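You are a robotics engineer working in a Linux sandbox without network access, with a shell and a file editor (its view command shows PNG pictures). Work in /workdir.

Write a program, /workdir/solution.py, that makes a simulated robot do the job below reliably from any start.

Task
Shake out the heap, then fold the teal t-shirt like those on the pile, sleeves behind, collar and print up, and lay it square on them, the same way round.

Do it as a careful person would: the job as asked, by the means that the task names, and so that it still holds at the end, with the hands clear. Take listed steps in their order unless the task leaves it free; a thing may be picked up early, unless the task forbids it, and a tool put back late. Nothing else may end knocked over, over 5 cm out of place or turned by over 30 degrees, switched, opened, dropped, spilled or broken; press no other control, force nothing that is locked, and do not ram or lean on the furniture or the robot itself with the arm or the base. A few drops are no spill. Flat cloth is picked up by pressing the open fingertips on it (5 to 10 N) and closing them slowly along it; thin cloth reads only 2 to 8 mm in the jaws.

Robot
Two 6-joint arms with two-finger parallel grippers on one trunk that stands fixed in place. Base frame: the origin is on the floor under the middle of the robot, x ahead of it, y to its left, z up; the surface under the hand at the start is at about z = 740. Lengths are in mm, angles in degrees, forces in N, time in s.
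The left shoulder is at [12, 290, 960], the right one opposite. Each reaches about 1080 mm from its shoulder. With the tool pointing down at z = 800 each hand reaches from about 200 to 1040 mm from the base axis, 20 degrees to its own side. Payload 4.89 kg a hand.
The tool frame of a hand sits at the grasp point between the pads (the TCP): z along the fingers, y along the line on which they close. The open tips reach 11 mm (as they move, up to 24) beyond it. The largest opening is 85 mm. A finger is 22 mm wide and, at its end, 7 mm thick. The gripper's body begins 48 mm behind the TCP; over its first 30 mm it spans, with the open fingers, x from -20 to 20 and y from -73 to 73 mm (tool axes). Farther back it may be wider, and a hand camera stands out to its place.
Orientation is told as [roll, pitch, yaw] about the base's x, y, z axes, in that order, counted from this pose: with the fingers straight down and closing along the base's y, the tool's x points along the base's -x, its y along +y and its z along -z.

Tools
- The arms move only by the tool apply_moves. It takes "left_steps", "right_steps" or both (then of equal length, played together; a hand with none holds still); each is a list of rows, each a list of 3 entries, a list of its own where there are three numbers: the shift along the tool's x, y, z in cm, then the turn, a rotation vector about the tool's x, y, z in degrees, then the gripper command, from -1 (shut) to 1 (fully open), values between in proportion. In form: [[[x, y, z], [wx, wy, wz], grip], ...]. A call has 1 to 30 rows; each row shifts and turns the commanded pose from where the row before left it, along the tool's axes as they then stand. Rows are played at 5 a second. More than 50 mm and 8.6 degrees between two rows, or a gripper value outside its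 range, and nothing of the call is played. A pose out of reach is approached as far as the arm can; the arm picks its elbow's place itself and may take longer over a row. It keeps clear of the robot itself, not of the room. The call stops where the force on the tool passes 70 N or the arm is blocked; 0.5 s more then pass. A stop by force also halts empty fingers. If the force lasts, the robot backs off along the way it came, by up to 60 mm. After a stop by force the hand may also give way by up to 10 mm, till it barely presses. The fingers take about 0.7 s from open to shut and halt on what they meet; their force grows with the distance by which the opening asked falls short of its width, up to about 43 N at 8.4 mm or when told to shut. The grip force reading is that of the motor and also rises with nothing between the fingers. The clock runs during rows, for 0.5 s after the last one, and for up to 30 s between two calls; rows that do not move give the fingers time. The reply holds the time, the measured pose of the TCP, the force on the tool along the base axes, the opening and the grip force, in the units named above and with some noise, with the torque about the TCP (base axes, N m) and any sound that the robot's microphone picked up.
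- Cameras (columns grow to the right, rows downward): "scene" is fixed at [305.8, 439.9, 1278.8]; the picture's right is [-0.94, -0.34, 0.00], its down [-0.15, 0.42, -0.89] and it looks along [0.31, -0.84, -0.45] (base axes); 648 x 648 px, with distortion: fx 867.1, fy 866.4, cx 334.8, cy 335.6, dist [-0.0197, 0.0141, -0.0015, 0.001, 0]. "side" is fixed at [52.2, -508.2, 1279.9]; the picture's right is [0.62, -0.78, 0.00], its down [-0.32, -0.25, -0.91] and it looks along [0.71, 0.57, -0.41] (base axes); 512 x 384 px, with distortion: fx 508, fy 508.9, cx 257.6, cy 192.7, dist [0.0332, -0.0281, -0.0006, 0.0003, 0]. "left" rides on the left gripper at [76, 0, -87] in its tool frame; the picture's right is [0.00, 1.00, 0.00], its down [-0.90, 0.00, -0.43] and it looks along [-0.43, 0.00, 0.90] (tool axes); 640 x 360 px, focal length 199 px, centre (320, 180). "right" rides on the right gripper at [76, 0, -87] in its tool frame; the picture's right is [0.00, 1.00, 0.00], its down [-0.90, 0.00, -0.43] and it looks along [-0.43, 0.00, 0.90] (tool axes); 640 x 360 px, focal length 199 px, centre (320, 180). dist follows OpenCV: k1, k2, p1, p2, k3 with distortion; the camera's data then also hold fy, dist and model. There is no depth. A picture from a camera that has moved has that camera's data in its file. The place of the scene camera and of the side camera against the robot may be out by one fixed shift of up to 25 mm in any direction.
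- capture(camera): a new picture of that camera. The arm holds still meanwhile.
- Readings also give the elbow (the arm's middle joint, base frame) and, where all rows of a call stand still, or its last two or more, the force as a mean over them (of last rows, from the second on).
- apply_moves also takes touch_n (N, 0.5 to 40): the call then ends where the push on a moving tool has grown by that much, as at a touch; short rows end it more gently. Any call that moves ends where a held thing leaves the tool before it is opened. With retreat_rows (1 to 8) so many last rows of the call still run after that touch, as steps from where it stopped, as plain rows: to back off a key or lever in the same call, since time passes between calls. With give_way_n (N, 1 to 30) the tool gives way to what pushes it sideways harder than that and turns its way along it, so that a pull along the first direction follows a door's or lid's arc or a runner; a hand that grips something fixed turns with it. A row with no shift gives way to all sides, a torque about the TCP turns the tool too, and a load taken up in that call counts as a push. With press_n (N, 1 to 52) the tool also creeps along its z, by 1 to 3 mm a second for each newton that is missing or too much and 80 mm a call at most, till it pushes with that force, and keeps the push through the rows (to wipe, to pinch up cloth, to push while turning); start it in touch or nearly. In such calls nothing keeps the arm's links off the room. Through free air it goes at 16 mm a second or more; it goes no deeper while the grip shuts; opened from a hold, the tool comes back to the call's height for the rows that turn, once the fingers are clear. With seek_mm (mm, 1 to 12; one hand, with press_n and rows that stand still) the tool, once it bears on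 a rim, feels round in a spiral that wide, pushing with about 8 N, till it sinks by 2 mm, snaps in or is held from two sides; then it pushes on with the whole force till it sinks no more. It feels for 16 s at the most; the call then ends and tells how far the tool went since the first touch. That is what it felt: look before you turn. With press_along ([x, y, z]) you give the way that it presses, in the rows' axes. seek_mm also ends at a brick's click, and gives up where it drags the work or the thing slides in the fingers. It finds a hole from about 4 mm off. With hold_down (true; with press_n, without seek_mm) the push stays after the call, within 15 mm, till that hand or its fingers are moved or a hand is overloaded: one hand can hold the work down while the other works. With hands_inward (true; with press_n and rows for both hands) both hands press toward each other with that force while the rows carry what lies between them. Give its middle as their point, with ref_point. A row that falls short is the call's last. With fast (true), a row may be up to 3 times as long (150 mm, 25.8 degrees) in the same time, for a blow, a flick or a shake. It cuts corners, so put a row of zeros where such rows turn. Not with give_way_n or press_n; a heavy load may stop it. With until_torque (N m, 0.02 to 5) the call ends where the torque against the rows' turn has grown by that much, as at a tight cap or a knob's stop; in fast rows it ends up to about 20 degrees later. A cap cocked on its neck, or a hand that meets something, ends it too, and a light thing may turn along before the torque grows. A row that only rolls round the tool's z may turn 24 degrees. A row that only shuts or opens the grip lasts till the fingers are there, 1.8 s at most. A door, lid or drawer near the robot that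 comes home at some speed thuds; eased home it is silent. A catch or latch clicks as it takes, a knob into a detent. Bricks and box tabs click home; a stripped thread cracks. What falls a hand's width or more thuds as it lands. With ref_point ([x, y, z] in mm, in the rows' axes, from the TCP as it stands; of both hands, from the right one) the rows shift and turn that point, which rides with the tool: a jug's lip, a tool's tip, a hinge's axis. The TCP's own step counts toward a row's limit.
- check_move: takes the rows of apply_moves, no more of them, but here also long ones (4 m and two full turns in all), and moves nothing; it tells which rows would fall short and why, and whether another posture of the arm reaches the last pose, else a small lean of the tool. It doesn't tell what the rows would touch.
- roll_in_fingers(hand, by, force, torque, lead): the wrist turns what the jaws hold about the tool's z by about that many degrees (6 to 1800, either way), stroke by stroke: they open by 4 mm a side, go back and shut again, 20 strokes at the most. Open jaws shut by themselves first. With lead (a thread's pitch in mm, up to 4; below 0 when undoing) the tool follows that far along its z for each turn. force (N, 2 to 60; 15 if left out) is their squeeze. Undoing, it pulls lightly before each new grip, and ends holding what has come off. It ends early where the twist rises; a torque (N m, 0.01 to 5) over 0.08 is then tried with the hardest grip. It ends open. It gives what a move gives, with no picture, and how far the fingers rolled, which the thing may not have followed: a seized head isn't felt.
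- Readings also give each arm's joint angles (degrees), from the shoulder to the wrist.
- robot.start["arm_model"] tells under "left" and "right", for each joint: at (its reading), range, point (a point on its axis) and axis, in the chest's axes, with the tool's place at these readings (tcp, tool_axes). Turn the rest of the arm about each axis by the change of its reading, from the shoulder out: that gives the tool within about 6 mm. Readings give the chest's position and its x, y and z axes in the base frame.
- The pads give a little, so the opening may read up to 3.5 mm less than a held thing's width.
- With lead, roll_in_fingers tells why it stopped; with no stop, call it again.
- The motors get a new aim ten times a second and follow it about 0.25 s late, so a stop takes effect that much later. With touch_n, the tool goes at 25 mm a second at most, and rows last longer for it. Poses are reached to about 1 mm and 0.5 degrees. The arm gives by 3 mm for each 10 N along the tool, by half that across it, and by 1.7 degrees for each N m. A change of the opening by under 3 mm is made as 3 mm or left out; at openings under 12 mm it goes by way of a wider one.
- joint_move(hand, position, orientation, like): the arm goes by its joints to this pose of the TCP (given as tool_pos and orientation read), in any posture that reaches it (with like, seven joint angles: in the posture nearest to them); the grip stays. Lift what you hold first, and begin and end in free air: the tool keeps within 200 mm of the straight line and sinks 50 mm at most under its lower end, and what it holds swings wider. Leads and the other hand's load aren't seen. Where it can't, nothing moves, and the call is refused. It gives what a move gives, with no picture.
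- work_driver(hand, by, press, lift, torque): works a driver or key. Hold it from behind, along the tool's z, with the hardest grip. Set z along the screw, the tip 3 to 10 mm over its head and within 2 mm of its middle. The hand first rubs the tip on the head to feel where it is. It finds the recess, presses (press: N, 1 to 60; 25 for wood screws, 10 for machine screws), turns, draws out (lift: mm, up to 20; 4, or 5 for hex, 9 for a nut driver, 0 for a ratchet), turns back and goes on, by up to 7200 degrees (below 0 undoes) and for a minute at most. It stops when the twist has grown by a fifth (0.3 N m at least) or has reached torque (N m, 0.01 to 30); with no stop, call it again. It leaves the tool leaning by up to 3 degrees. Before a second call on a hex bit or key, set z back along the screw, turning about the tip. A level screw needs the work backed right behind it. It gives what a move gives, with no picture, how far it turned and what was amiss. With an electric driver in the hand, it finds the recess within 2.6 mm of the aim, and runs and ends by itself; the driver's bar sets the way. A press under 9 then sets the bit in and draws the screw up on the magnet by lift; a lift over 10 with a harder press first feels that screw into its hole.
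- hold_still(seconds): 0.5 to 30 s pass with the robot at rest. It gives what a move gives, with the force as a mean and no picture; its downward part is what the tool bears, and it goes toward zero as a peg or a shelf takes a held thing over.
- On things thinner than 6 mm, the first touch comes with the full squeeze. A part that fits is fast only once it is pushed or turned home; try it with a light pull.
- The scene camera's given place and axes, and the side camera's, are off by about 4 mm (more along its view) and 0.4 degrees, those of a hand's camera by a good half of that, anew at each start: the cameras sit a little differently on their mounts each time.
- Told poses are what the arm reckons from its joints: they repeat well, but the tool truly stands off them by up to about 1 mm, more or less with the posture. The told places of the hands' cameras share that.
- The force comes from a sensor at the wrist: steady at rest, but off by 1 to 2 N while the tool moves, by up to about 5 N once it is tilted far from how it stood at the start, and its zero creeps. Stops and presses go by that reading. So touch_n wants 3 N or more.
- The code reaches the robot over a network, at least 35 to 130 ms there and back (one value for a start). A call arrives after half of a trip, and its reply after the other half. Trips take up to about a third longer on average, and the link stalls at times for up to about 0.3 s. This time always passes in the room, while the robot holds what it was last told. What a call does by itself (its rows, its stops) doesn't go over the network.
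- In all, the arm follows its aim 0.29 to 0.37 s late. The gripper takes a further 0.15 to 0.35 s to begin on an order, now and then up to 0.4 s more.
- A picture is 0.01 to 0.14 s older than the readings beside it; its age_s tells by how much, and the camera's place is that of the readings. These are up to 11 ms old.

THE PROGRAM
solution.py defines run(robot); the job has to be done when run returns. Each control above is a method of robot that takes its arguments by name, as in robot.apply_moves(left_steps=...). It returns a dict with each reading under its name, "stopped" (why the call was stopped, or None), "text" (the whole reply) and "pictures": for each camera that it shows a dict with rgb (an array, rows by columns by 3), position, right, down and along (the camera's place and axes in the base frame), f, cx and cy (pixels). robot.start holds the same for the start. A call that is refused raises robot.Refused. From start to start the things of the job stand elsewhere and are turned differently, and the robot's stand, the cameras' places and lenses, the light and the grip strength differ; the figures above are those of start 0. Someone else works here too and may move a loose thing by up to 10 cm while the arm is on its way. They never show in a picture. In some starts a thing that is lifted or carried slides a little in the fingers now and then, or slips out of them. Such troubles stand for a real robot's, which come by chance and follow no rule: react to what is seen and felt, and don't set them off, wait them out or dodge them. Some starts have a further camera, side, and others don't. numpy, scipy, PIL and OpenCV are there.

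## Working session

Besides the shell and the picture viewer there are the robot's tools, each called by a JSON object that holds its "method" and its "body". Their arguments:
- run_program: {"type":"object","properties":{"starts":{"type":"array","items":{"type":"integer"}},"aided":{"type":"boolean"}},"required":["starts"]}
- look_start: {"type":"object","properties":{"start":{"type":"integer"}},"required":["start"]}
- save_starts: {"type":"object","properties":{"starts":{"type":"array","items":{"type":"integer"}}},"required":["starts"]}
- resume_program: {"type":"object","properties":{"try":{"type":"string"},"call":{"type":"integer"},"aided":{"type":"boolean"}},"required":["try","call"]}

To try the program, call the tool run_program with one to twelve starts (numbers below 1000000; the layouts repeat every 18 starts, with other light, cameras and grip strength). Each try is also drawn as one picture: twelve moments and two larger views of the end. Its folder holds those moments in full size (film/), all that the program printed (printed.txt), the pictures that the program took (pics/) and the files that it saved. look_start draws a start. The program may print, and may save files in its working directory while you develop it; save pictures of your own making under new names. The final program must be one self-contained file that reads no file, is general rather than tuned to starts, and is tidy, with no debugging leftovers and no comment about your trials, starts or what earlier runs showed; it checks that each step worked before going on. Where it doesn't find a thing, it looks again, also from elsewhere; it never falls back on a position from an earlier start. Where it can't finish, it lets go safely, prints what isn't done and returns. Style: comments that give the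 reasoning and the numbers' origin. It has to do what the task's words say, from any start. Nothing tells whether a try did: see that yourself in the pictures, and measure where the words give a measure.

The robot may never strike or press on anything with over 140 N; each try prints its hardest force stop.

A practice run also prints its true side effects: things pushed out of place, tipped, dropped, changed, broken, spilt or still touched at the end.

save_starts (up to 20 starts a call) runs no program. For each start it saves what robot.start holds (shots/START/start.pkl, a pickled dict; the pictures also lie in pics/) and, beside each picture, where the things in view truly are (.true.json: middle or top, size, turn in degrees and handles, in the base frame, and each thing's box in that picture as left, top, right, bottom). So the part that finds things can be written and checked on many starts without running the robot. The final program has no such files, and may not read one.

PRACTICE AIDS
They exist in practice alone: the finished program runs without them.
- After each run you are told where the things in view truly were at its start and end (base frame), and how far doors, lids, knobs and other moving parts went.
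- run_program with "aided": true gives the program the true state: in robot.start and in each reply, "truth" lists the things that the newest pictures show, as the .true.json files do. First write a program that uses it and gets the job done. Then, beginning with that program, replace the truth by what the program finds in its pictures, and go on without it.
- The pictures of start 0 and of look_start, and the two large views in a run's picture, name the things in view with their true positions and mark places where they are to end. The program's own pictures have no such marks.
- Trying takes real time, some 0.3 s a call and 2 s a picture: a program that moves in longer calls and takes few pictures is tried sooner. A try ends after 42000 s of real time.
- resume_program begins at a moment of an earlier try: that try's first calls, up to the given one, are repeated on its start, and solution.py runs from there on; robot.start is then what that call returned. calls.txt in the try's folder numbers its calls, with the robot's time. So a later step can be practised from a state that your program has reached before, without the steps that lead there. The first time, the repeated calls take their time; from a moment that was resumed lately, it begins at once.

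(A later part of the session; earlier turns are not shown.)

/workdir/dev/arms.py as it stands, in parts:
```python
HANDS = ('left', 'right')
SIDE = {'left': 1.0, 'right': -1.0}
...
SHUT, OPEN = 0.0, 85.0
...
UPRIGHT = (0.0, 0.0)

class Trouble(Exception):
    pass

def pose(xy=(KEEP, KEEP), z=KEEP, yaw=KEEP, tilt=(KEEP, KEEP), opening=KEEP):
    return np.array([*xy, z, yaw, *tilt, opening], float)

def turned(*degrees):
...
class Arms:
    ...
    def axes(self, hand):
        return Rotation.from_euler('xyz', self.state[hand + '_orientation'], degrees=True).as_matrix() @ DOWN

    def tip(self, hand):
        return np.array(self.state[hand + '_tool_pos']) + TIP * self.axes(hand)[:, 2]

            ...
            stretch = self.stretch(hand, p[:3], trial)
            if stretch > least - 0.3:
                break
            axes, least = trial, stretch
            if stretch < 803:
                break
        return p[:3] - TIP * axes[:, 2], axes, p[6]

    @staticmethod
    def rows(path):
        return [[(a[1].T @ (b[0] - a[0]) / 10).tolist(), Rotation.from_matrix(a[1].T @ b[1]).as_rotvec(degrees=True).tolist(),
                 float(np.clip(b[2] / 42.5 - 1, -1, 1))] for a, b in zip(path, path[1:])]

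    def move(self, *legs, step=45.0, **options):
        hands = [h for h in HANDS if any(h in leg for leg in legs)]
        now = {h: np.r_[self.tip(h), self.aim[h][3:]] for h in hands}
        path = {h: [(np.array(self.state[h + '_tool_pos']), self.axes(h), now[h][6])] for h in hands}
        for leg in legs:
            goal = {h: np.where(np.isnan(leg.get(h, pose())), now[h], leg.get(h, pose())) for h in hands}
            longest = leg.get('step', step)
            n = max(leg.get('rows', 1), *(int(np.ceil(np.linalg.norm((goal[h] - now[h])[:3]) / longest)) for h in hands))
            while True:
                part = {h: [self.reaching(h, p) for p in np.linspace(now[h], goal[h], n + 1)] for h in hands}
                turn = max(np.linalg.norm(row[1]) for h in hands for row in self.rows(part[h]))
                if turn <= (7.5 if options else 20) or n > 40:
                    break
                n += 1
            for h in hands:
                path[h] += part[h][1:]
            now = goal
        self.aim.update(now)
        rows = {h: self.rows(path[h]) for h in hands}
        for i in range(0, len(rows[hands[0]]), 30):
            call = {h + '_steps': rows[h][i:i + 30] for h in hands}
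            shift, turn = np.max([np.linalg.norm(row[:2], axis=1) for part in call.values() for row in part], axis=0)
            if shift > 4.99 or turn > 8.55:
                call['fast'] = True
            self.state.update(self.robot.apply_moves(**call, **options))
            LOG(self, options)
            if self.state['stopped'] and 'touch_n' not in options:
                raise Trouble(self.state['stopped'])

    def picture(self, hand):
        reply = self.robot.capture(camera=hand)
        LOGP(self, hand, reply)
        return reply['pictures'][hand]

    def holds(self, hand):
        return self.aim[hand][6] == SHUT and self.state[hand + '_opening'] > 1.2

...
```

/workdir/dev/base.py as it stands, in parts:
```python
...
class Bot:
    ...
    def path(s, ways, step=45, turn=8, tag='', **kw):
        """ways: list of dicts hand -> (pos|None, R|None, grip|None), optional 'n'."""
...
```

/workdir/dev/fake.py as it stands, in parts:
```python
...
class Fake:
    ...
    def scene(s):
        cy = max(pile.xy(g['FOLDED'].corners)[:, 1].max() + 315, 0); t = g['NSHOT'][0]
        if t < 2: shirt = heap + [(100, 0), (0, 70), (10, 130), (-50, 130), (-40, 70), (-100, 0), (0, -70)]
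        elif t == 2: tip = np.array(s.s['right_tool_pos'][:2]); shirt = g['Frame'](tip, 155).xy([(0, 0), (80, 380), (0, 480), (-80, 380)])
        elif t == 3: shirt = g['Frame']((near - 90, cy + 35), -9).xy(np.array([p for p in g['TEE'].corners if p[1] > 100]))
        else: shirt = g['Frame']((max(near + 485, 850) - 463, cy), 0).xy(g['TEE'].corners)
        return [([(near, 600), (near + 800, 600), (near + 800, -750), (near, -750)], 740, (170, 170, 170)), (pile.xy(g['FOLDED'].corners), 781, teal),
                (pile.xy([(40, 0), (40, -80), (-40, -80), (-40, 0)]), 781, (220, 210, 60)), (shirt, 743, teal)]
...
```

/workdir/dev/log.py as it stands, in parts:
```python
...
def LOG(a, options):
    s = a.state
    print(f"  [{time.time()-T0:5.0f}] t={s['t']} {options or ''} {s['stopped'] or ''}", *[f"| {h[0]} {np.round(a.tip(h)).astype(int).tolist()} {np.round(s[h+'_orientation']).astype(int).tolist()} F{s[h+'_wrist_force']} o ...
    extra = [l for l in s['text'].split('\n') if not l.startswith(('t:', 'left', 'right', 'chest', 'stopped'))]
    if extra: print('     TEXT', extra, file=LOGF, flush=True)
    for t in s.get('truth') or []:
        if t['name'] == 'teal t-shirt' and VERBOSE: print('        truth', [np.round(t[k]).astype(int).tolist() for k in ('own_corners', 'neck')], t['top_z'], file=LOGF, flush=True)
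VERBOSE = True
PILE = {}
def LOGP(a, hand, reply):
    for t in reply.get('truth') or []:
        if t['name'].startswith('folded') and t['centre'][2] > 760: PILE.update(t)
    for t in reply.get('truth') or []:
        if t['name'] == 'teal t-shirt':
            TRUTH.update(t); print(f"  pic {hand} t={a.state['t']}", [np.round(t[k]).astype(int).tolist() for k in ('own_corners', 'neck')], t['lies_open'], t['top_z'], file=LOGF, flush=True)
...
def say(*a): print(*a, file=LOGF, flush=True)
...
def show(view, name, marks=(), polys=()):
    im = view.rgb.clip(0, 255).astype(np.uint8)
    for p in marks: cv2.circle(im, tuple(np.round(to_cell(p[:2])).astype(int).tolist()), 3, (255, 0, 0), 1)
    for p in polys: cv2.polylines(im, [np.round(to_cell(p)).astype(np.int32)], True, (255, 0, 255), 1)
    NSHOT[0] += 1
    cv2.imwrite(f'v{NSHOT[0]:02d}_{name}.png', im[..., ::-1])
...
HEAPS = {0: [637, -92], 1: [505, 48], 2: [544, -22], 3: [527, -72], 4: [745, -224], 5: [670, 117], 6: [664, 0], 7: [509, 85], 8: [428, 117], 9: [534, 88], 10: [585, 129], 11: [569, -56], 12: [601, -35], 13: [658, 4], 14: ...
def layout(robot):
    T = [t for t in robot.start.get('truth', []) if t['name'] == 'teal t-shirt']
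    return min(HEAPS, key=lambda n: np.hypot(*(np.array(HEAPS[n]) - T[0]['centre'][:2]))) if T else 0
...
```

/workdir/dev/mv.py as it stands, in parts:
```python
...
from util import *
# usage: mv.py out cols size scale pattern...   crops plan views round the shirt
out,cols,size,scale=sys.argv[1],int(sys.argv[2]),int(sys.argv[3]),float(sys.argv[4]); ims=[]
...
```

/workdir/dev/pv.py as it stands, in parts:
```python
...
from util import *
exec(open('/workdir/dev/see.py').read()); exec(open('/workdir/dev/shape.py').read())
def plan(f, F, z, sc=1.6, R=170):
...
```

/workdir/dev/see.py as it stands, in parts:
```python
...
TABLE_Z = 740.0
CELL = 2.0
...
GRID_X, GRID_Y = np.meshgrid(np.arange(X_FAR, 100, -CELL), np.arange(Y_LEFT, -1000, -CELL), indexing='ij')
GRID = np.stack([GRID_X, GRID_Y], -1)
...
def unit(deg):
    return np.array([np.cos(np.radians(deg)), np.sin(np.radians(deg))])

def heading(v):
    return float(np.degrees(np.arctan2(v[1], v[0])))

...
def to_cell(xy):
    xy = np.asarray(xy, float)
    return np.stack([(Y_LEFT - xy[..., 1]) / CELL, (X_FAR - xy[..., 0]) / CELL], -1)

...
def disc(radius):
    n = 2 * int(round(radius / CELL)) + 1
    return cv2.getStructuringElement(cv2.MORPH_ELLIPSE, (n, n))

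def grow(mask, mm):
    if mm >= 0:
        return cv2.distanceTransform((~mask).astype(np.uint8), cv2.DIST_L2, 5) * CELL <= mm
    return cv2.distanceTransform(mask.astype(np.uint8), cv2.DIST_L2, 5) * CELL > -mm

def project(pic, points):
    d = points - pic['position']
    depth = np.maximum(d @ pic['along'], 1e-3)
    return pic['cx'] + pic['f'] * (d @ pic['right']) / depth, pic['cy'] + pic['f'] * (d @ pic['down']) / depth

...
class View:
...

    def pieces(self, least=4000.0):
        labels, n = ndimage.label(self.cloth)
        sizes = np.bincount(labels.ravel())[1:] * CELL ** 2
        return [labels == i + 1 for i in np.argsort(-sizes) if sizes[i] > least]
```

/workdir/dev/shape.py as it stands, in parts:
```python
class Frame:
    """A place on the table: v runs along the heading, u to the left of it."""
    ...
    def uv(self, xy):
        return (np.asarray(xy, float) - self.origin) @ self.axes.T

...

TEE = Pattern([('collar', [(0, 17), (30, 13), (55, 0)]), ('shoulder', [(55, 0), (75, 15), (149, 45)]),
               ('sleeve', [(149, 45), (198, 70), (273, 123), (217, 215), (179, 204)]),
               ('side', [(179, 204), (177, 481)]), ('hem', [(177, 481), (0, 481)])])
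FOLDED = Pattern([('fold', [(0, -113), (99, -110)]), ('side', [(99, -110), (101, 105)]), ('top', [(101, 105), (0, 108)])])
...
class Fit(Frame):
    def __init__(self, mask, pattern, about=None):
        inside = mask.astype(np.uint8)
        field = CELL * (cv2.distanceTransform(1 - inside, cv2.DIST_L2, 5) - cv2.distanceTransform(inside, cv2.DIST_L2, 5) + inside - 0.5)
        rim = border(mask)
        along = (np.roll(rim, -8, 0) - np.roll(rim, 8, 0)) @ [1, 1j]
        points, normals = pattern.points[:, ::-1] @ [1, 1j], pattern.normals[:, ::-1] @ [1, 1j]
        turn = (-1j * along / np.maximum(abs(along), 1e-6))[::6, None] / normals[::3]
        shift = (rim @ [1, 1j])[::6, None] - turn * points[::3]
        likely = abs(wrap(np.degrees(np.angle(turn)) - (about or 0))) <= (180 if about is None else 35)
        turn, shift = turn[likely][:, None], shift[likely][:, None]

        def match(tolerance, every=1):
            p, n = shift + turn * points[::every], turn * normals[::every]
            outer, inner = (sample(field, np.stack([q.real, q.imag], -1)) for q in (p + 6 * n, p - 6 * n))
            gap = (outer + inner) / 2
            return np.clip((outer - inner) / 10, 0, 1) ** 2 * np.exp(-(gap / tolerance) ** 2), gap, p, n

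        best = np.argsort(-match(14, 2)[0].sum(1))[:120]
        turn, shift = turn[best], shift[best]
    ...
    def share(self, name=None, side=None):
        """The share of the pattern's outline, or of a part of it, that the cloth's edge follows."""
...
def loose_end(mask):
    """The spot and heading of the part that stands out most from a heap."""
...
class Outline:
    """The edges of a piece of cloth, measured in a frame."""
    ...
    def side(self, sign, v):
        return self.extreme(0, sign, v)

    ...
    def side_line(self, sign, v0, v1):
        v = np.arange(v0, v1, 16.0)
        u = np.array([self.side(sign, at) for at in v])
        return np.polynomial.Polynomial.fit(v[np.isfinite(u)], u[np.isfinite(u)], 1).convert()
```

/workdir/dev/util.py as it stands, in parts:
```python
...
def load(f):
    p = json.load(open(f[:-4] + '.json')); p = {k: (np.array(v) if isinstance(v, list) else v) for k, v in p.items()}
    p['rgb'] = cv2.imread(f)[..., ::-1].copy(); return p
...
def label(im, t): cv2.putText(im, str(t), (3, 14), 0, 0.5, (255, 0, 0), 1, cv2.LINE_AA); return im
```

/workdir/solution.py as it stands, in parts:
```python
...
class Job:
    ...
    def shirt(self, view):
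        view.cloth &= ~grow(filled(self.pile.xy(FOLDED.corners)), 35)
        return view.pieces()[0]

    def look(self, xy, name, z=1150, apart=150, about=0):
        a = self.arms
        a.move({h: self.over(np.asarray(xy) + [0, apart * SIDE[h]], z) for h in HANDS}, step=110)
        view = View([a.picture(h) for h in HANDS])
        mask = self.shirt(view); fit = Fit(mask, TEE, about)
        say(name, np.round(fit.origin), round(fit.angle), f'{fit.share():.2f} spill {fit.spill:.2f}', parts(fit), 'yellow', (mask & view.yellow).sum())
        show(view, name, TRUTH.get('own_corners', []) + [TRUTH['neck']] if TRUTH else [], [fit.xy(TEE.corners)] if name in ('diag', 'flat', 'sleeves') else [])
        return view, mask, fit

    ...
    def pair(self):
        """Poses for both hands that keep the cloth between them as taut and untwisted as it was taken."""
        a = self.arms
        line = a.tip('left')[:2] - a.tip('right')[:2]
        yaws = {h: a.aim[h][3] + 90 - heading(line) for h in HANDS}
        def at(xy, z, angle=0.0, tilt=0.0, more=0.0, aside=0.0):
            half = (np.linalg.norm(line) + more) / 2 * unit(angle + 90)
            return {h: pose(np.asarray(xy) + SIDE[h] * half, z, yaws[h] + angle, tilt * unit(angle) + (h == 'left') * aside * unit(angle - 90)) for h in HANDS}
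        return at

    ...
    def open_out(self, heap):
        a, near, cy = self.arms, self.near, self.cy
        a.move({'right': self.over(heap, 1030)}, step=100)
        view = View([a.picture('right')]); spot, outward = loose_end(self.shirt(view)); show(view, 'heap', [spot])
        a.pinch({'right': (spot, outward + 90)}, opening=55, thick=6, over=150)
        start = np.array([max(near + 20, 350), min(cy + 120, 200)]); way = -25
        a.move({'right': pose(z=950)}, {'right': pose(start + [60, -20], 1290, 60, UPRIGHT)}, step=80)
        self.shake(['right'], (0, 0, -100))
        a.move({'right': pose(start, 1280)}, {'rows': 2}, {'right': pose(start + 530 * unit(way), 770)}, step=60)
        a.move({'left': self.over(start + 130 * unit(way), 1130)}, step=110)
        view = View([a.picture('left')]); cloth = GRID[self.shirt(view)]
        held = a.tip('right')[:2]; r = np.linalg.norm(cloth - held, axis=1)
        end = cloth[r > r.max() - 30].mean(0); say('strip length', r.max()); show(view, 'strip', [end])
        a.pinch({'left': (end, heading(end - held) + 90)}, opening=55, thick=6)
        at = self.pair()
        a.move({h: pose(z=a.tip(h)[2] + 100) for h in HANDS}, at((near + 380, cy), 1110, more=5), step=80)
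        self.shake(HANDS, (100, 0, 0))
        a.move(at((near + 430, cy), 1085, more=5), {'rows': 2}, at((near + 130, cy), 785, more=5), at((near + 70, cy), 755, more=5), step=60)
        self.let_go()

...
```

View /workdir/view/a.png

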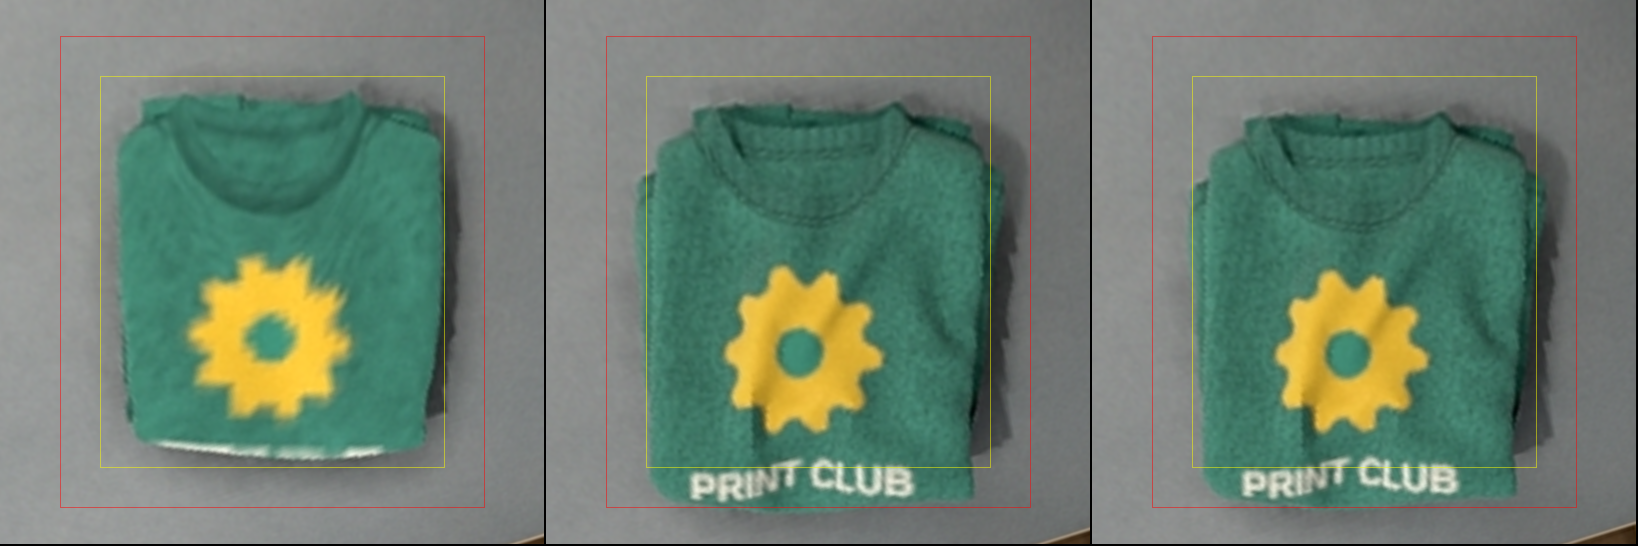

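```bash
cd /workdir; python3 - <<'E'
s=open('dev/shape.py').read()
s=s.replace("def __init__(self, mask, pattern, about=None):","def __init__(self, mask, pattern, about=None, anchor=None):")
s=s.replace("""        turn, shift = turn[likely][:, None], shift[likely][:, None]
""","""        if anchor:
            miss = abs(shift + turn * complex(*anchor[0][::-1]) - complex(*anchor[1]))
            likely &= miss <= max(25, miss.min())
        turn, shift = turn[likely][:, None], shift[likely][:, None]
""")
open('dev/shape.py','w').write(s)
E
cat > dev/job.py <<'E'

PILE_Z = 779.0
GEAR = (4.0, -43.0)
WIDTH = {'sleeve': 212.0, 'hem': 194.0}

def filled(polygon):
    return cv2.fillPoly(np.zeros(GRID_X.shape, np.uint8), [np.round(to_cell(polygon)).astype(np.int32)], 1) > 0

def gears(view):
    labels, n = ndimage.label(ndimage.binary_fill_holes(view.yellow))
    sizes = np.bincount(labels.ravel())[1:] * CELL ** 2
    return [GRID[labels == i + 1].mean(0) for i in np.argsort(-sizes) if sizes[i] > 3500]

def find_pile(view):
    fits = []
    for gear in gears(view):
        piece = view.cloth & (np.linalg.norm(GRID - gear, axis=-1) < 230)
        fits.append(Fit(piece, FOLDED, anchor=(GEAR, gear)))
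    return max((fit for fit in fits if fit.share() > 0.55), key=Fit.share, default=None)

def near_edge(view, pile):
    top = cv2.morphologyEx((view.grey | grow(view.cloth, 20)).astype(np.uint8), cv2.MORPH_OPEN, disc(10)) > 0
    column, row = to_cell(pile.origin).astype(int)
    edge = np.median([GRID_X[row + np.argmin(top[row:, c]), c] for c in range(column - 250, column, 4)])
    return float(np.clip(edge, pile.origin[0] - 260, pile.origin[0] - 150))

def hover(xy, z):
    return pose(np.asarray(xy) - [25, 0], z, 0, (-5, 0), OPEN)

class Job:
    def __init__(self, robot):
        self.arms = Arms(robot)

    # ---- looking
    def wide_pictures(self, shift=(0, 0)):
        a = self.arms
        a.move({h: pose(np.add(shift, (560, 220 * SIDE[h])), 1200, 0, (tilt, 0), OPEN) for h, tilt in zip(HANDS, (5, -15))}, step=100)
        return [a.picture(h) for h in HANDS]

    def search(self, find, what):
        for shift in ((0, 0), (130, 100), (-100, -120), (0, 250)):
            pictures = self.wide_pictures(shift)
            found = find(pictures)
            if found is not None:
                return found, pictures
        raise Lost(what + ' is nowhere to be seen')

    def look_at_pile(self, xy):
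        a = self.arms
        a.move({'right': hover(xy, 1080), 'left': pose((480, max(300, xy[1] + 600)), 1120, 0, UPRIGHT, OPEN)}, step=100)
        return a.picture('right')

    def locate_pile(self, xy):
        view = View([self.look_at_pile(xy)], PILE_Z)
        pile = find_pile(view)
        if pile is None:
            pile, _ = self.search(lambda pictures: find_pile(View(pictures, PILE_Z)), 'the pile')
        self.pile = Frame(pile.origin, pile.angle + 1.0)
        self.middle = max(pile.xy(FOLDED.corners)[:, 1].max() + 300, 0)
        say('pile', np.round(pile.origin), round(pile.angle, 1), round(pile.share(), 2), 'truth', PILE.get('centre'), PILE.get('yaw'), 'middle', round(self.middle)) #DEV

    def survey(self):
        pile, pictures = self.search(lambda pictures: find_pile(View(pictures, PILE_Z)), 'the pile')
        view = View(pictures)
        self.near = near_edge(view, pile)
        say('near', self.near) #DEV
        self.locate_pile(pile.origin)
        mask = self.shirt_in(view)
        return self.find_shirt() if mask is None else GRID[mask].mean(0)

    def shirt_in(self, view):
        return view.largest(view.cloth & ~grow(filled(self.pile.xy(FOLDED.corners)), 35))

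    def find_shirt(self):
        mask, _ = self.search(lambda pictures: self.shirt_in(View(pictures)), 'the shirt')
        return GRID[mask].mean(0)

    def see_shirt(self, xy, z=1150, hands=HANDS, height=TABLE_Z + 5):
        a = self.arms
        for _ in range(3):
            xy = np.clip(xy, (380, self.pile.origin[1] + 60), (780, 380))
            a.move({h: hover(xy + [0, 140 * SIDE[h] * (len(hands) - 1)], z) for h in hands}, step=110)
            view = View([a.picture(h) for h in hands], height)
            mask = self.shirt_in(view)
            if mask is not None and view.seen[grow(mask, 6)].all():
                break
            say('look again') #DEV
            if mask is None and len(hands) == 1:
                raise Trouble('the shirt is not where it was')
            xy, z = self.find_shirt() if mask is None else GRID[mask].mean(0), z + 60
        if mask is None:
            raise Trouble('the shirt is not where it was')
        self.printed = (mask & view.yellow).sum() * CELL ** 2 > 1500
        show(view, 'look', TRUTH.get('own_corners', []) + [TRUTH['neck']] if TRUTH else []) #DEV
        return mask

    # ---- handling
    def let_go(self, hands=HANDS, opening=30):
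        a = self.arms
        a.move({h: pose(opening=opening) for h in hands}, {'step': 35, **{h: pose(z=a.tip(h)[2] + 60) for h in hands}})

    def check_hold(self, hands=HANDS):
        if not all(self.arms.holds(h) for h in hands):
            raise Trouble('the cloth is not in the fingers')

    def grasp(self, spots, inward, opening, **options):
        """Returns how far inside the spots the fingers had to go."""
        a = self.arms
        for deeper in (0, 8):
            a.pinch({h: (xy + deeper * inward[h], closing) for h, (xy, closing) in spots.items()}, opening + deeper, **options)
            if all(a.holds(h) for h in spots):
                return deeper
            say('EMPTY') #DEV
            self.let_go(list(spots))
        raise Trouble('the fingers closed on nothing')

    def shake(self, hands, stroke):
        p = {h: self.arms.tip(h) for h in hands}
        self.arms.move(*[{h: pose(p[h][:2] + f * np.array(stroke[:2]), p[h][2] + f * stroke[2]) for h in hands} for f in (1, 0, 1, 0)], {'rows': 2}, step=140)
        self.check_hold(hands)

    def pair(self):
        """Poses for both hands that keep the cloth between them as taut and untwisted as it was taken."""
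        a = self.arms
        line = a.tip('left')[:2] - a.tip('right')[:2]
        yaws = {h: a.aim[h][3] + 90 - heading(line) for h in HANDS}

        def at(xy, z, angle=0.0, tilt=0.0, more=0.0, aside=0.0):
            half = (np.linalg.norm(line) + more) / 2 * unit(angle + 90)
            return {h: pose(np.asarray(xy) + SIDE[h] * half, z, yaws[h] + angle, tilt * unit(angle) + (h == 'left') * aside * unit(angle - 90)) for h in HANDS}
        return at

    # ---- shaking out
    def open_out(self, spot, outward):
        a, near, y = self.arms, self.near, self.middle
        self.grasp({'right': (spot, outward + 90)}, {'right': -unit(outward)}, 55, thick=6, over=150)
        start, way = np.array([max(near + 20, 350), min(y + 120, 200)]), unit(-25)
        a.move({'right': pose(z=950)}, {'right': pose(start + [60, -20], 1290, 60, UPRIGHT)}, step=80)
        self.shake(['right'], (0, 0, -100))
        a.move({'right': pose(start, 1280)}, {'rows': 2}, {'right': pose(start + 530 * way, 770)}, step=60)
        self.check_hold(['right'])
        a.move({'left': hover(start + 130 * way, 1130)}, step=110)
        view = View([a.picture('left')])
        mask = self.shirt_in(view)
        if mask is None:
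            raise Trouble('the shirt is not where it was laid')
        held, cloth = a.tip('right')[:2], GRID[mask]
        away = np.linalg.norm(cloth - held, axis=1)
        end = cloth[away > away.max() - 30].mean(0)
        say('strip length', away.max()); show(view, 'strip', [end]) #DEV
        if away.max() < 280:
            raise Trouble('the shirt has not come apart')
        self.grasp({'left': (end, heading(end - held) + 90)}, {'left': unit(heading(held - end))}, 55, thick=6)
        at = self.pair()
        x = max(near + 60, 370)
        if V['old']: #DEV
            a.move({h: pose(z=a.tip(h)[2] + 100) for h in HANDS}, at((near + 380, y), 1110, more=5), step=80); self.shake(HANDS, (100, 0, 0)) #DEV
            a.move(at((near + 430, y), 1085, more=5), {'rows': 2}, at((near + 130, y), 785, more=5), at((near + 70, y), 755, more=5), step=60); self.let_go() #DEV
            return (near + 230, y), 0 #DEV
        a.move({h: pose(z=a.tip(h)[2] + 100) for h in HANDS}, at((x + 110, y), 1130, more=5), step=80)
        self.shake(HANDS, (100, 0, 0))
        a.move(at((x, y), 1105, more=5), {'rows': 4}, at((x + 315, y), 785, more=5), at((x + 375, y), 755, more=5), step=60)
        self.check_hold()
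        self.let_go()
        return (x + 210, y), 180

    def open_heap(self, xy):
        self.arms.move({'left': pose((400, 540), 1120, 0, UPRIGHT, OPEN)}, step=100)
        return self.open_out(*loose_end(self.see_shirt(xy, 1030, ['right'], TABLE_Z + 4)))

    def hang_by(self, fit, point):
        a, y = self.arms, self.middle
        sides = sorted((1, -1), key=lambda s: -fit.xy((s * point[0], point[1]))[1])
        spots = {h: (fit.xy((s * point[0], point[1])), fit.angle + 90) for h, s in zip(HANDS, sides)}
        self.grasp(spots, {h: unit(heading(fit.xy((0, 240)) - spots[h][0])) for h in HANDS}, 45)
        at = self.pair()
        start, end = max(self.near - 50, 340), max(self.near + 485, 850)
        here = (a.tip('left') + a.tip('right'))[:2] / 2
        a.move({h: pose(z=800) for h in HANDS}, at(((here[0] + start) / 2 + 60, y), 1000), at((start + 30, y), 1290), step=80)
        self.shake(HANDS, (100, 0, 0))
        a.move(at((start, y), 1235), {'rows': 4}, step=60)
        a.picture('left'); a.picture('scene') #DEV
        a.move(at((end - 40, y), 775), at((end, y), 749), step=60)
        self.check_hold()
        self.let_go()
        return (end - 225, y), 0 if point[1] > 240 else 180

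    def spread(self, xy):
        xy, expected = self.open_heap(xy)
        for _ in range(V.get('rounds', 8)):
            mask = self.see_shirt(xy)
            xy, fit = GRID[mask].mean(0), Fit(mask, TEE)
            top = fit.share('collar') > 0.5 and min(fit.share('shoulder', s) for s in (1, -1)) > 0.45
            say('free', np.round(fit.origin), round(fit.angle), f'{fit.share():.2f} spill {fit.spill:.2f}', parts(fit), 'printed', self.printed) #DEV
            if not top:
                fit = Fit(mask, TEE, expected)
                say('prior', np.round(fit.origin), round(fit.angle), f'{fit.share():.2f} spill {fit.spill:.2f}', parts(fit)) #DEV
            hem = min(fit.share('hem', s) for s in (1, -1)) > 0.4 and max(fit.share('side', s) for s in (1, -1)) > 0.5
            if top and hem and self.printed == (abs(fit.angle) < 90):
                s = 1 if self.printed else -1
                self.arms.move({'left': pose((400, 540), 1120, 0, UPRIGHT, OPEN)}, step=100)
                xy, expected = self.open_out(fit.xy((s * 200, 175)), fit.angle + s * 60)
            elif top and hem and not self.printed and abs(fit.angle) < 20 and fit.spill < 0.05:
                return fit, mask
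            elif hem:
                xy, expected = self.hang_by(fit, (158, 463))
            elif top:
                xy, expected = self.hang_by(fit, (135, 62))
            else:
                xy, expected = self.open_heap(xy)
        raise Trouble('the shirt does not come to lie flat')

    # ---- folding
    def turn_over(self, ends, way, lean, land, rise, brush):
        a = self.arms
        starts = {h: a.aim[h].copy() for h in ends}
        legs = []
        for phi in np.linspace(0, np.pi, 8)[1:]:
            part = (1 - np.cos(phi)) / 2
            legs.append({})
            for h, start in starts.items():
                d = ends[h] - start[:2]
                tilt = start[4:6] - phi / np.pi * (lean[h] + start[4:6] @ way) * way
                legs[-1][h] = pose(start[:2] + part * d, TABLE_Z + 4 + part * (land[h] - 4) + rise * np.linalg.norm(d) / 2 * np.sin(phi), tilt=tilt)
        a.move(*legs, step=70)
        a.move({h: pose(opening=30) for h in ends}, {'rows': 2}, {'step': 20, **{h: pose(ends[h] + brush * way, TABLE_Z + land[h] + 4) for h in ends}},
               {h: pose(ends[h] + (brush + 20) * way, TABLE_Z + 90) for h in ends})

    def fold_side(self, shirt, mask, s, lines):
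        """lines: part -> the u at which the fold is to lie"""
        a, way, opening = self.arms, -s * shirt.axes[0], V['opening']
        hands = dict(zip(('hem', 'sleeve'), HANDS[::s]))
        for attempt in range(4):
            outline = Outline(mask, shirt)
            rows = {'hem': outline.end(1, s * 100) - 22, 'sleeve': 135.0}
            edges = {part: outline.side(s, v) for part, v in rows.items()}
            parts_out = [part for part in rows if s * (edges[part] - lines[part]) > 28]
            say('side', s, 'edges', {k: round(v) for k, v in edges.items()}, 'lines', {k: round(v) for k, v in lines.items()}, parts_out, profile(outline)) #DEV
            if not parts_out:
                return mask
            if attempt == 3:
                break
            spots = {hands[part]: (shirt.xy((edges[part] - s * (opening / 2 - 2), rows[part])), shirt.angle + 90) for part in parts_out}
            a.move({h: pose(spots[h][0] + 60 * way * (h == hands['sleeve']), 900) if h in spots else pose((400, 480 * SIDE[h]), 1120) for h in HANDS}, step=110)
            deeper = self.grasp(spots, {h: way for h in spots}, opening)
            taken, drawn = opening - 2 + 1.5 * deeper, 0.3 * opening
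            ends = {hands[part]: shirt.xy((2 * (lines[part] + s * drawn) - (edges[part] - s * taken), rows[part])) for part in parts_out}
            self.turn_over(ends, way, {hands['hem']: V['lean'][0], hands['sleeve']: V['lean'][1]},
                           {hands['hem']: 13 + V['lean'][0] / 5, hands['sleeve']: 20 + V['lean'][1] / 5}, 0.75, 40)
            mask = self.see_shirt(shirt.xy((0, 240)))
        raise Trouble('the side does not stay folded')

    def fold_sides(self, shirt, mask):
        rows = {'hem': 460, 'sleeve': 135}
        outline = Outline(mask, shirt)
        centre = (outline.side_line(1, 250, 440) + outline.side_line(-1, 250, 440)) / 2
        say('frame', np.round(shirt.origin), round(shirt.angle, 1), 'centre', centre(135).round(), centre(460).round()) #DEV
        mask = self.fold_side(shirt, mask, 1, {'hem': centre(460) + WIDTH['hem'] / 2, 'sleeve': centre(250) / 2 + WIDTH['sleeve'] / 2})
        edge = Outline(mask, shirt).side_line(1, 70, 450)
        mask = self.fold_side(shirt, mask, -1, {part: edge(v) - WIDTH[part] for part, v in rows.items()})
        outline = Outline(mask, shirt)
        left, right = outline.side_line(1, 70, 450), outline.side_line(-1, 70, 450)
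        if not (192 < (left - right)(135) < 232 and 165 < (left - right)(460) < 225):
            raise Trouble('the folded shirt has the wrong width')
        centre = (left + right) / 2
        return Frame(shirt.xy((centre(0), 0)), shirt.angle + np.degrees(np.arctan(centre.deriv()(0)))), mask

    def fold_half(self, strip, mask):
        outline = Outline(mask, strip)
        hem = {h: outline.end(1, 70 * SIDE[h]) for h in HANDS}
        half = max(72, np.mean([SIDE[h] * outline.side(SIDE[h], hem[h] - 28) for h in HANDS]) - 20)
        collar = min(outline.end(-1, u) for u in (55, -55))
        deeper = self.grasp({h: (strip.xy((half * SIDE[h], hem[h] - 20)), strip.angle) for h in HANDS}, {h: -strip.axes[1] for h in HANDS}, 40, thick=8)
        ends = {h: strip.xy((half * SIDE[h], collar + V['hem'] + 1.5 * deeper)) for h in HANDS}
        self.turn_over(ends, -strip.axes[1], {h: 30 for h in HANDS}, {h: 26 for h in HANDS}, 0.7, 20)

    # ---- stacking
    def stack(self, strip):
        a = self.arms
        self.locate_pile(self.pile.origin)
        mask = self.see_shirt(strip.xy((0, 110)), 1050, height=TABLE_Z + 15)
        outline, pile = Outline(mask, strip), self.pile
        say('packet', profile(outline)) #DEV
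        fold = {h: outline.end(1, 72 * SIDE[h]) for h in HANDS}
        v = np.mean(list(fold.values()))
        left, right = (outline.side(s, v - 40) for s in (1, -1))
        size = np.ptp(outline.uv, axis=0)
        if not (size[0] < 250 and 215 < size[1] < 310 and left - right > 175 and mask.sum() * CELL ** 2 > 0.78 * size.prod()):
            raise Trouble('the half fold is not square')
        u = (left + right) / 2
        self.grasp({h: (strip.xy((u + 75 * SIDE[h], fold[h] - V['inset'])), strip.angle) for h in HANDS}, {h: -strip.axes[1] for h in HANDS}, V['carry'], thick=16)
        at = self.pair()
        a.move(at(strip.xy((u, v - 50)), 850, strip.angle), at(strip.xy((u, v - 130)), PILE_Z + 270, strip.angle), step=60)
        self.check_hold()
        a.move(at(pile.xy((0, 135)), PILE_Z + 245, pile.angle, aside=10), {'rows': 4}, step=55)
        self.check_hold()
        lean = np.clip((min(pile.xy((s * 75, -92))[0] for s in (1, -1)) - 310) / 5.7, 0, V['turn'])
        say('lean', lean); a.picture('right'); a.picture('scene') #DEV
        a.move(at(pile.xy((0, -55)), PILE_Z + 55, pile.angle, lean, aside=22), at(pile.xy((0, -92)), PILE_Z + 26, pile.angle, lean, aside=22), step=50)
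        self.let_go(opening=V['release'])
        a.move({h: pose(a.tip(h)[:2] + [60, 150 * (h == 'left')], 950) for h in HANDS}, step=100)
        view = View([self.look_at_pile(pile.origin)], PILE_Z + 18)
        show(view, 'end', TRUTH['own_corners'] + [TRUTH['neck']] if TRUTH else [], [pile.xy(FOLDED.corners)]); a.picture('scene') #DEV
        say('end', profile(Outline(view.largest(view.cloth), Frame(pile.xy((0, -120)), pile.angle))), [pile.uv(g).round() for g in gears(view)]) #DEV

@guarded #DEV
def run(robot):
    choose(robot) #DEV
    job = Job(robot)
    strip, mask = job.fold_sides(*job.spread(job.survey()))
    job.fold_half(strip, mask)
    job.stack(strip)
    print('done') #DEV
E
python3 - <<'E'
import re
s=open('/workdir/dev/see.py').read()
s=s[:s.index("    def pieces(")]+'''    @staticmethod
    def largest(mask):
        labels, n = ndimage.label(mask)
        sizes = np.bincount(labels.ravel(), minlength=2)[1:] * CELL ** 2
        return labels == np.argmax(sizes) + 1 if sizes.max() > 4000 else None

'''
open('/workdir/dev/see.py','w').write(s)
s=open('/workdir/dev/arms.py').read()
s=s.replace("class Trouble(Exception):\n    pass\n","class Trouble(Exception):\n    pass\n\nclass Lost(Exception):\n    pass\n")
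s=s.replace("            LOG(self, options)\n","            LOG(self, options) #DEV\n").replace("        LOGP(self, hand, reply)\n","        LOGP(self, hand, reply) #DEV\n")
open('/workdir/dev/arms.py','w').write(s)
E
cat >> dev/log.py <<'E'
def parts(f): return ' '.join(f'{n}:{f.share(n,1):.1f}/{f.share(n,-1):.1f}' for n in dict.fromkeys(f.pattern.names))
def profile(o):
    r = lambda x: int(round(x)) if np.isfinite(x) else None
    return f"L{[r(o.side(1, v)) for v in (50, 135, 200, 300, 380, 450)]} R{[r(o.side(-1, v)) for v in (50, 135, 200, 300, 380, 450)]} ends{[[r(o.end(s, u)) for u in (80, 55, 0, -55, -80)] for s in (-1, 1)]} top {TRUTH.get('top_z')} neck {np.round(o.frame.uv(TRUTH['neck'][:2])) if TRUTH else ''}"
V = {}
E
cat > dev/var.py <<'E'
def choose(robot):
    n = layout(robot); order = [0, 1, 2, 3, 4, 5, 6, 8, 9, 13, 15, 16]; k = order.index(n) if n in order else n % 12
    V.update(rounds=3, old=k in (2, 6, 10), opening=(32, 38)[k % 2], lean=((20, 35), (0, 20), (20, 20))[k % 3], turn=(0, 25)[k // 2 % 2], release=(30, 50)[k // 4 % 2])
    V.update(dict(inset=12, carry=50, hem=-8) if k % 2 else dict(inset=4, carry=44, hem=10))
    WIDTH['hem'] = (194, 184, 194, 202)[k % 4]
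    say('layout', n, V, WIDTH)
E
cat > mk.sh <<'E'
cat dev/see.py dev/shape.py dev/arms.py dev/log.py dev/var.py dev/job.py $* > solution.py
E
sh mk.sh
cat > dev/scene.py <<'E'

# ---- synthetic scenes for rehearsals (dev only)
STAGE = [0]; JOB = []
_pinch, _init = Arms.pinch, Job.__init__
def pinch(self, *a, **k): STAGE[0] += 1; return _pinch(self, *a, **k)
def init(self, robot): _init(self, robot); JOB.append(self)
Arms.pinch, Job.__init__ = pinch, init
def synthetic(arms, hand):
    j = JOB[0]; t = STAGE[0]; near, y = j.near, j.middle; R = arms.axes(hand); p = np.array(arms.state[hand + '_tool_pos'])
    pic = dict(position=p + R @ [76, 0, -87], right=R @ [0, 1, 0], down=R @ [-.9, 0, -.436], along=R @ [-.436, 0, .9], f=199., cx=320., cy=180.)
    F = Frame((max(near + 485, 850) - 463, y), 0); c = TEE.corners.copy(); half = 106 - (c[:, 1] - 135) * 9 / 325
    if t == 0: shirt = np.array(HEAPS[LAYOUT[0]]) + [(100, 0), (0, 70), (10, 130), (-50, 130), (-40, 70), (-100, 0), (0, -70)]
    elif t == 1: shirt = Frame(arms.tip('right')[:2], 155).xy([(0, 0), (80, 380), (0, 480), (-80, 380)])
    elif t == 2: shirt = (Frame((near - 90, y + 35), -9) if V['old'] else Frame((max(near + 60, 370) + 520, y), 180)).xy(np.array([p for p in TEE.corners if p[1] > 100]))
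    elif t <= 5:
        c[:, 0] = np.clip(c[:, 0], -half if t == 5 else -265, half if t >= 4 else 265); shirt = F.xy(c)
    elif t == 6: shirt = F.xy([(104, -40), (104, 215), (-104, 215), (-104, -40)])
    else: shirt = j.pile.xy(FOLDED.corners)
    im = np.full((360, 640, 3), 170, np.uint8); teal = (70, 170, 140); pile = Frame(j.pile.origin, j.pile.angle - 1) if hasattr(j, 'pile') else j.first
    for poly, z, col in ((shirt, 743, teal), (pile.xy(FOLDED.corners), 779, teal), (pile.xy([(44, -3), (44, -83), (-36, -83), (-36, -3)]), 779, (220, 210, 60))):
        poly = np.array(poly, float); poly = np.vstack([np.linspace(a, b, 30) for a, b in zip(poly, np.roll(poly, -1, 0))])
        u, v = project(pic, np.c_[poly, np.full(len(poly), z)]); cv2.fillPoly(im, [np.clip(np.c_[u, v] * 8, -30000, 30000).round().astype(np.int32)], col, shift=3)
    return dict(pic, rgb=im)
LAYOUT = [0]
_choose = choose
def choose(robot): LAYOUT[0] = layout(robot); _choose(robot)
E
cat > dev/dry.py <<'E'
VERBOSE = False
_reach, _move, _pic = Arms.reaching, Arms.move, Arms.picture
def reaching(self, hand, p):
    p = p.copy(); tcp, axes, o = _reach(self, hand, p); return tcp + [0, 0, max(0, 860 - p[2])], axes, o
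def move(self, *legs, **kw):
    kw.pop('press_n', None); kw.pop('touch_n', None)
    try: _move(self, *legs, **kw)
    except Trouble as e: print('BLOCK', STAGE[0], self.state['t'], str(e)[:90], [np.round(self.aim[h][:6]).astype(int).tolist() for h in HANDS])
    for h in HANDS:
        e = np.linalg.norm(self.tip(h)[:2] - self.aim[h][:2])
        if e > 6: say('SHORT', STAGE[0], h, round(e))
def picture(self, hand):
    if hand not in HANDS: return
    if STAGE[0] == 0: return _pic(self, hand)
    return synthetic(self, hand)
Arms.reaching, Arms.move, Arms.picture, Arms.holds = reaching, move, picture, lambda s, h: True
E
cat > dev/fake3.py <<'E'
"""Offline run of the whole job on synthetic scenes."""
import sys; sys.path.insert(0,'/workdir/dev')
from fake import *
import glob
os.makedirs('/tmp/fake', exist_ok=True); os.chdir('/tmp/fake')
g = {}; exec(open('/workdir/solution.py').read() + open('/workdir/dev/scene.py').read(), g); n = int(sys.argv[1]); f = Fake(n); f.g = g; g['VERBOSE'] = False
things = sum((json.load(open(x))['things'] for x in sorted(glob.glob(f'/workdir/shots/{n}/pics/*.true.json'))), []); f.start['truth'] = things
pile = g['Frame'](*[(t['centre'][:2], t['yaw'] + 89) for t in things if t['name'].startswith('folded') and t['centre'][2] > 760][0])
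near = {4: 490, 5: 400, 13: 383, 12: 390, 17: 440, 0: 340, 6: 340, 10: 300, 16: 390, 7: 330, 14: 290}.get(n, 245)
g['near_edge'] = lambda *a: near
def picture(self, hand):
    if hand not in g['HANDS']: return
    j = g['JOB'][0]; j.first = pile
    if not hasattr(j, 'near'): j.near = near
    if not hasattr(j, 'middle'): j.middle = 0
    return g['synthetic'](self, hand)
g['Arms'].picture = picture
g['run'](f)
print(open('log.txt').read())
E
python3 dev/fake3.py 3 | sed 's/F\[[^]]*\]//g' | cut -c1-220
```

```text
done
layout 3 {'rounds': 3, 'old': False, 'opening': 38, 'lean': (20, 35), 'turn': 25, 'release': 30, 'inset': 12, 'carry': 50, 'hem': -8} {'sleeve': 212.0, 'hem': 202}
  [    0] t=1.2   | l [560, 220, 1200] [0, -5, 0]  o85.0 | r [560, -220, 1200] [0, 15, 0]  o85.0
near 245
  [    0] t=2.4   | l [480, 300, 1120] [0, 0, 0]  o85.0 | r [432, -426, 1080] [0, 5, 0]  o85.0
pile [ 457. -426.] -17.9 0.98 truth None None middle 2
  [    1] t=3.6   | l [400, 540, 1120] [0, 0, 0]  o85.0 | r [432, -426, 1080] [0, 5, 0]  o85.0
  [    1] t=5.0   | l [400, 540, 1120] [0, 0, 0]  o85.0 | r [495, -51, 1030] [0, 5, 0]  o85.0
  [    1] t=7.0   | l [400, 540, 1120] [0, 0, 0]  o85.0 | r [600, -77, 742] [0, 0, -19]  o55.0
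  [    1] t=8.2 {'press_n': 7.0}  | l [400, 540, 1120] [0, 0, 0]  o85.0 | r [600, -77, 742] [0, 0, -19]  o4.0
  [    1] t=10.6   | l [400, 540, 1120] [0, 0, 0]  o85.0 | r [410, 102, 1290] [0, 0, 60]  o4.0
  [    1] t=12.4   | l [400, 540, 1120] [0, 0, 0]  o85.0 | r [410, 102, 1290] [0, 0, 60]  o4.0
  [    1] t=16.4   | l [400, 540, 1120] [0, 0, 0]  o85.0 | r [830, -102, 770] [0, 0, 60]  o4.0
  [    1] t=18.0   | l [443, 67, 1130] [0, 5, 0]  o85.0 | r [830, -102, 770] [0, 0, 60]  o4.0
strip length 479.01080248399086
  [    1] t=20.0   | l [414, 93, 742] [0, 0, -25]  o55.0 | r [830, -102, 770] [0, 0, 60]  o4.0
  [    1] t=21.2 {'press_n': 7.0}  | l [414, 93, 742] [0, 0, -25]  o4.0 | r [830, -102, 770] [0, 0, 60]  o4.0
  [    1] t=23.4   | l [480, 234, 1130] [0, 0, -90]  o4.0 | r [480, -230, 1130] [0, 0, -5]  o4.0
  [    1] t=25.2   | l [480, 234, 1130] [0, 0, -90]  o4.0 | r [480, -230, 1130] [0, 0, -5]  o4.0
  [    1] t=29.0   | l [745, 234, 755] [0, 0, -90]  o4.0 | r [745, -230, 755] [0, 0, -5]  o4.0
  [    1] t=30.2   | l [745, 234, 815] [0, 0, -90]  o30.0 | r [745, -230, 815] [0, 0, -5]  o30.0
  [    1] t=31.8   | l [555, 142, 1150] [0, 5, 0]  o85.0 | r [555, -138, 1150] [0, 5, 0]  o85.0
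free [888.   2.] 180 0.66 spill 0.00 collar:0.0/0.0 shoulder:0.0/0.0 sleeve:0.5/0.5 side:1.0/1.0 hem:1.0/1.0 printed False
prior [888.   2.] 180 0.66 spill 0.00 collar:0.0/0.0 shoulder:0.0/0.0 sleeve:0.5/0.5 side:1.0/1.0 hem:1.0/1.0
  [    1] t=33.8   | l [425, 160, 742] [0, 0, 0]  o45.0 | r [425, -156, 742] [0, 0, 0]  o45.0
  [    1] t=35.0 {'press_n': 7.0}  | l [425, 160, 742] [0, 0, 0]  o4.0 | r [425, -156, 742] [0, 0, 0]  o4.0
  [    1] t=37.2   | l [370, 160, 1290] [0, 0, 0]  o4.0 | r [370, -156, 1290] [0, 0, 0]  o4.0
  [    1] t=39.0   | l [370, 160, 1290] [0, 0, 0]  o4.0 | r [370, -156, 1290] [0, 0, 0]  o4.0
  [    1] t=40.8   | l [340, 160, 1235] [0, 0, 0]  o4.0 | r [340, -156, 1235] [0, 0, 0]  o4.0
  [    1] t=43.8   | l [850, 160, 749] [0, 0, 0]  o4.0 | r [850, -156, 749] [0, 0, 0]  o4.0
  [    1] t=45.0   | l [850, 160, 809] [0, 0, 0]  o30.0 | r [850, -156, 809] [0, 0, 0]  o30.0
  [    1] t=46.4   | l [600, 142, 1150] [0, 5, 0]  o85.0 | r [600, -138, 1150] [0, 5, 0]  o85.0
free [387.   2.] 0 0.97 spill 0.00 collar:1.0/1.0 shoulder:1.0/1.0 sleeve:0.9/0.9 side:1.0/1.0 hem:1.0/1.0 printed False
frame [387.   2.] 0.0 centre -1.0 0.0
side 1 edges {'hem': 176, 'sleeve': 260} lines {'hem': 101, 'sleeve': 106} ['hem', 'sleeve'] L[162, 260, 224, 178, 178, 176] R[-162, -260, -224, -178, -178, -176] ends[[17, 3, 17, 3, 17], [481, 481, 481, 481, 481]] top N
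   !!! clearance (43, 'elbow', 'w1') stretch 770 cam z 1017
  [    2] t=47.8   | l [846, 161, 900] [0, 5, 0]  o85.0 | r [522, 185, 900] [0, 5, 0]  o85.0
   !!! clearance (33, 'fore', 'w3') stretch 770 cam z 854
  [    2] t=49.4   | l [846, 161, 743] [0, 0, 0]  o38.0 | r [522, 245, 743] [0, 0, 0]  o38.0
   !!! clearance (47, 'fore', 'w3') stretch 718 cam z 854
  [    2] t=50.6 {'press_n': 7.0}  | l [846, 161, 743] [0, 0, 0]  o4.0 | r [522, 245, 743] [0, 0, 0]  o4.0
   !!! clearance (47, 'fore', 'w3') stretch 786 cam z 854
  [    2] t=52.6   | l [846, 88, 757] [20, 0, 0]  o4.0 | r [522, 13, 767] [35, 0, 0]  o4.0
  [    2] t=54.8   | l [846, 28, 830] [18, -5, -1]  o30.0 | r [522, -47, 830] [35, 0, 0]  o30.0
  [    2] t=56.2   | l [602, 142, 1150] [0, 5, 0]  o85.0 | r [602, -138, 1150] [0, 5, 0]  o85.0
side 1 edges {'hem': 100, 'sleeve': 106} lines {'hem': 101, 'sleeve': 106} [] L[108, 106, 106, 102, 100, 100] R[-160, -260, -224, -178, -178, -176] ends[[17, 3, 17, 3, 17], [479, 479, 479, 479, 479]] top None neck 
side -1 edges {'hem': -176, 'sleeve': -260} lines {'hem': -103, 'sleeve': -105} ['hem', 'sleeve'] L[108, 106, 106, 102, 100, 100] R[-160, -260, -224, -178, -178, -176] ends[[17, 3, 17, 3, 17], [479, 479, 479, 479, 479]] 
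   !!! clearance (46, 'w2', 'elbow') stretch 769 cam z 1017
  [    2] t=57.6   | l [522, -181, 900] [0, 5, 0]  o85.0 | r [844, -157, 900] [0, 5, 0]  o85.0
   !!! clearance (34, 'w3', 'fore') stretch 769 cam z 854
  [    2] t=59.2   | l [522, -241, 743] [0, 0, 0]  o38.0 | r [844, -157, 743] [0, 0, 0]  o38.0
   !!! clearance (48, 'w3', 'fore') stretch 718 cam z 854
  [    2] t=60.4 {'press_n': 7.0}  | l [522, -241, 743] [0, 0, 0]  o4.0 | r [844, -157, 743] [0, 0, 0]  o4.0
   !!! clearance (48, 'w3', 'fore') stretch 784 cam z 854
  [    2] t=62.4   | l [522, -7, 767] [-35, 0, 0]  o4.0 | r [844, -87, 757] [-20, 0, 0]  o4.0
  [    2] t=64.6   | l [522, 53, 830] [-35, 0, 0]  o30.0 | r [844, -27, 830] [-18, -5, 1]  o30.0
  [    2] t=66.0   | l [602, 142, 1150] [0, 5, 0]  o85.0 | r [602, -138, 1150] [0, 5, 0]  o85.0
side -1 edges {'hem': -98, 'sleeve': -106} lines {'hem': -103, 'sleeve': -105} [] L[108, 106, 106, 102, 100, 100] R[-108, -106, -104, -102, -100, -98] ends[[17, 3, 17, 3, 19], [479, 479, 479, 479, 479]] top None neck 
  [    2] t=68.2   | l [846, 81, 747] [0, 0, -90]  o40.0 | r [846, -77, 747] [0, 0, 90]  o40.0
  [    2] t=69.4 {'press_n': 7.0}  | l [846, 81, 747] [0, 0, -90]  o4.0 | r [846, -77, 747] [0, 0, 90]  o4.0
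  [    2] t=72.8   | l [382, 81, 766] [30, 0, -90]  o4.0 | r [382, -77, 766] [-30, 0, 90]  o4.0
  [    2] t=74.8   | l [342, 81, 830] [30, 0, -90]  o30.0 | r [342, -77, 830] [-30, 0, 90]  o30.0
  [    2] t=76.4   | l [480, 300, 1120] [0, 0, 0]  o85.0 | r [432, -426, 1080] [0, 5, 0]  o85.0
pile [ 457. -426.] -17.8 0.98 truth None None middle 2
  [    2] t=77.6   | l [472, 142, 1050] [0, 5, 0]  o85.0 | r [472, -138, 1050] [0, 5, 0]  o85.0
packet L[104, 106, 104, None, None, None] R[-106, -106, -106, None, None, None] ends[[-37, -37, -37, -37, -37], [211, 211, 211, 211, 211]] top None neck 
  [    2] t=79.8   | l [586, 78, 753] [0, 0, -90]  o50.0 | r [586, -72, 753] [0, 0, 90]  o50.0
  [    2] t=81.0 {'press_n': 7.0}  | l [586, 78, 753] [0, 0, -90]  o4.0 | r [586, -72, 753] [0, 0, 90]  o4.0
  [    2] t=82.8   | l [468, 78, 1049] [0, 0, -90]  o4.0 | r [468, -72, 1049] [0, 0, 90]  o4.0
  [    2] t=86.0   | l [608, -393, 1024] [18, -21, -110]  o4.0 | r [565, -537, 1024] [0, 0, 73]  o4.0
lean 6.555434628535963
  [    2] t=88.0   | l [391, -328, 805] [7, -22, -108]  o4.0 | r [347, -471, 805] [-7, 0, 73]  o4.0
  [    2] t=89.2   | l [391, -328, 865] [7, -22, -108]  o30.0 | r [347, -471, 865] [-7, 0, 73]  o30.0
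  [    2] t=90.2   | l [451, -178, 950] [7, -22, -108]  o30.0 | r [407, -471, 950] [-7, 0, 73]  o30.0
  [    2] t=92.0   | l [480, 300, 1120] [0, 0, 0]  o85.0 | r [432, -426, 1080] [0, 5, 0]  o85.0
end L[95, 96, 94, None, None, None] R[-96, -99, -100, None, None, None] ends[[11, 10, 7, 8, 9], [219, 220, 220, 219, 216]] top None neck  [array([  3., -45.])]
```

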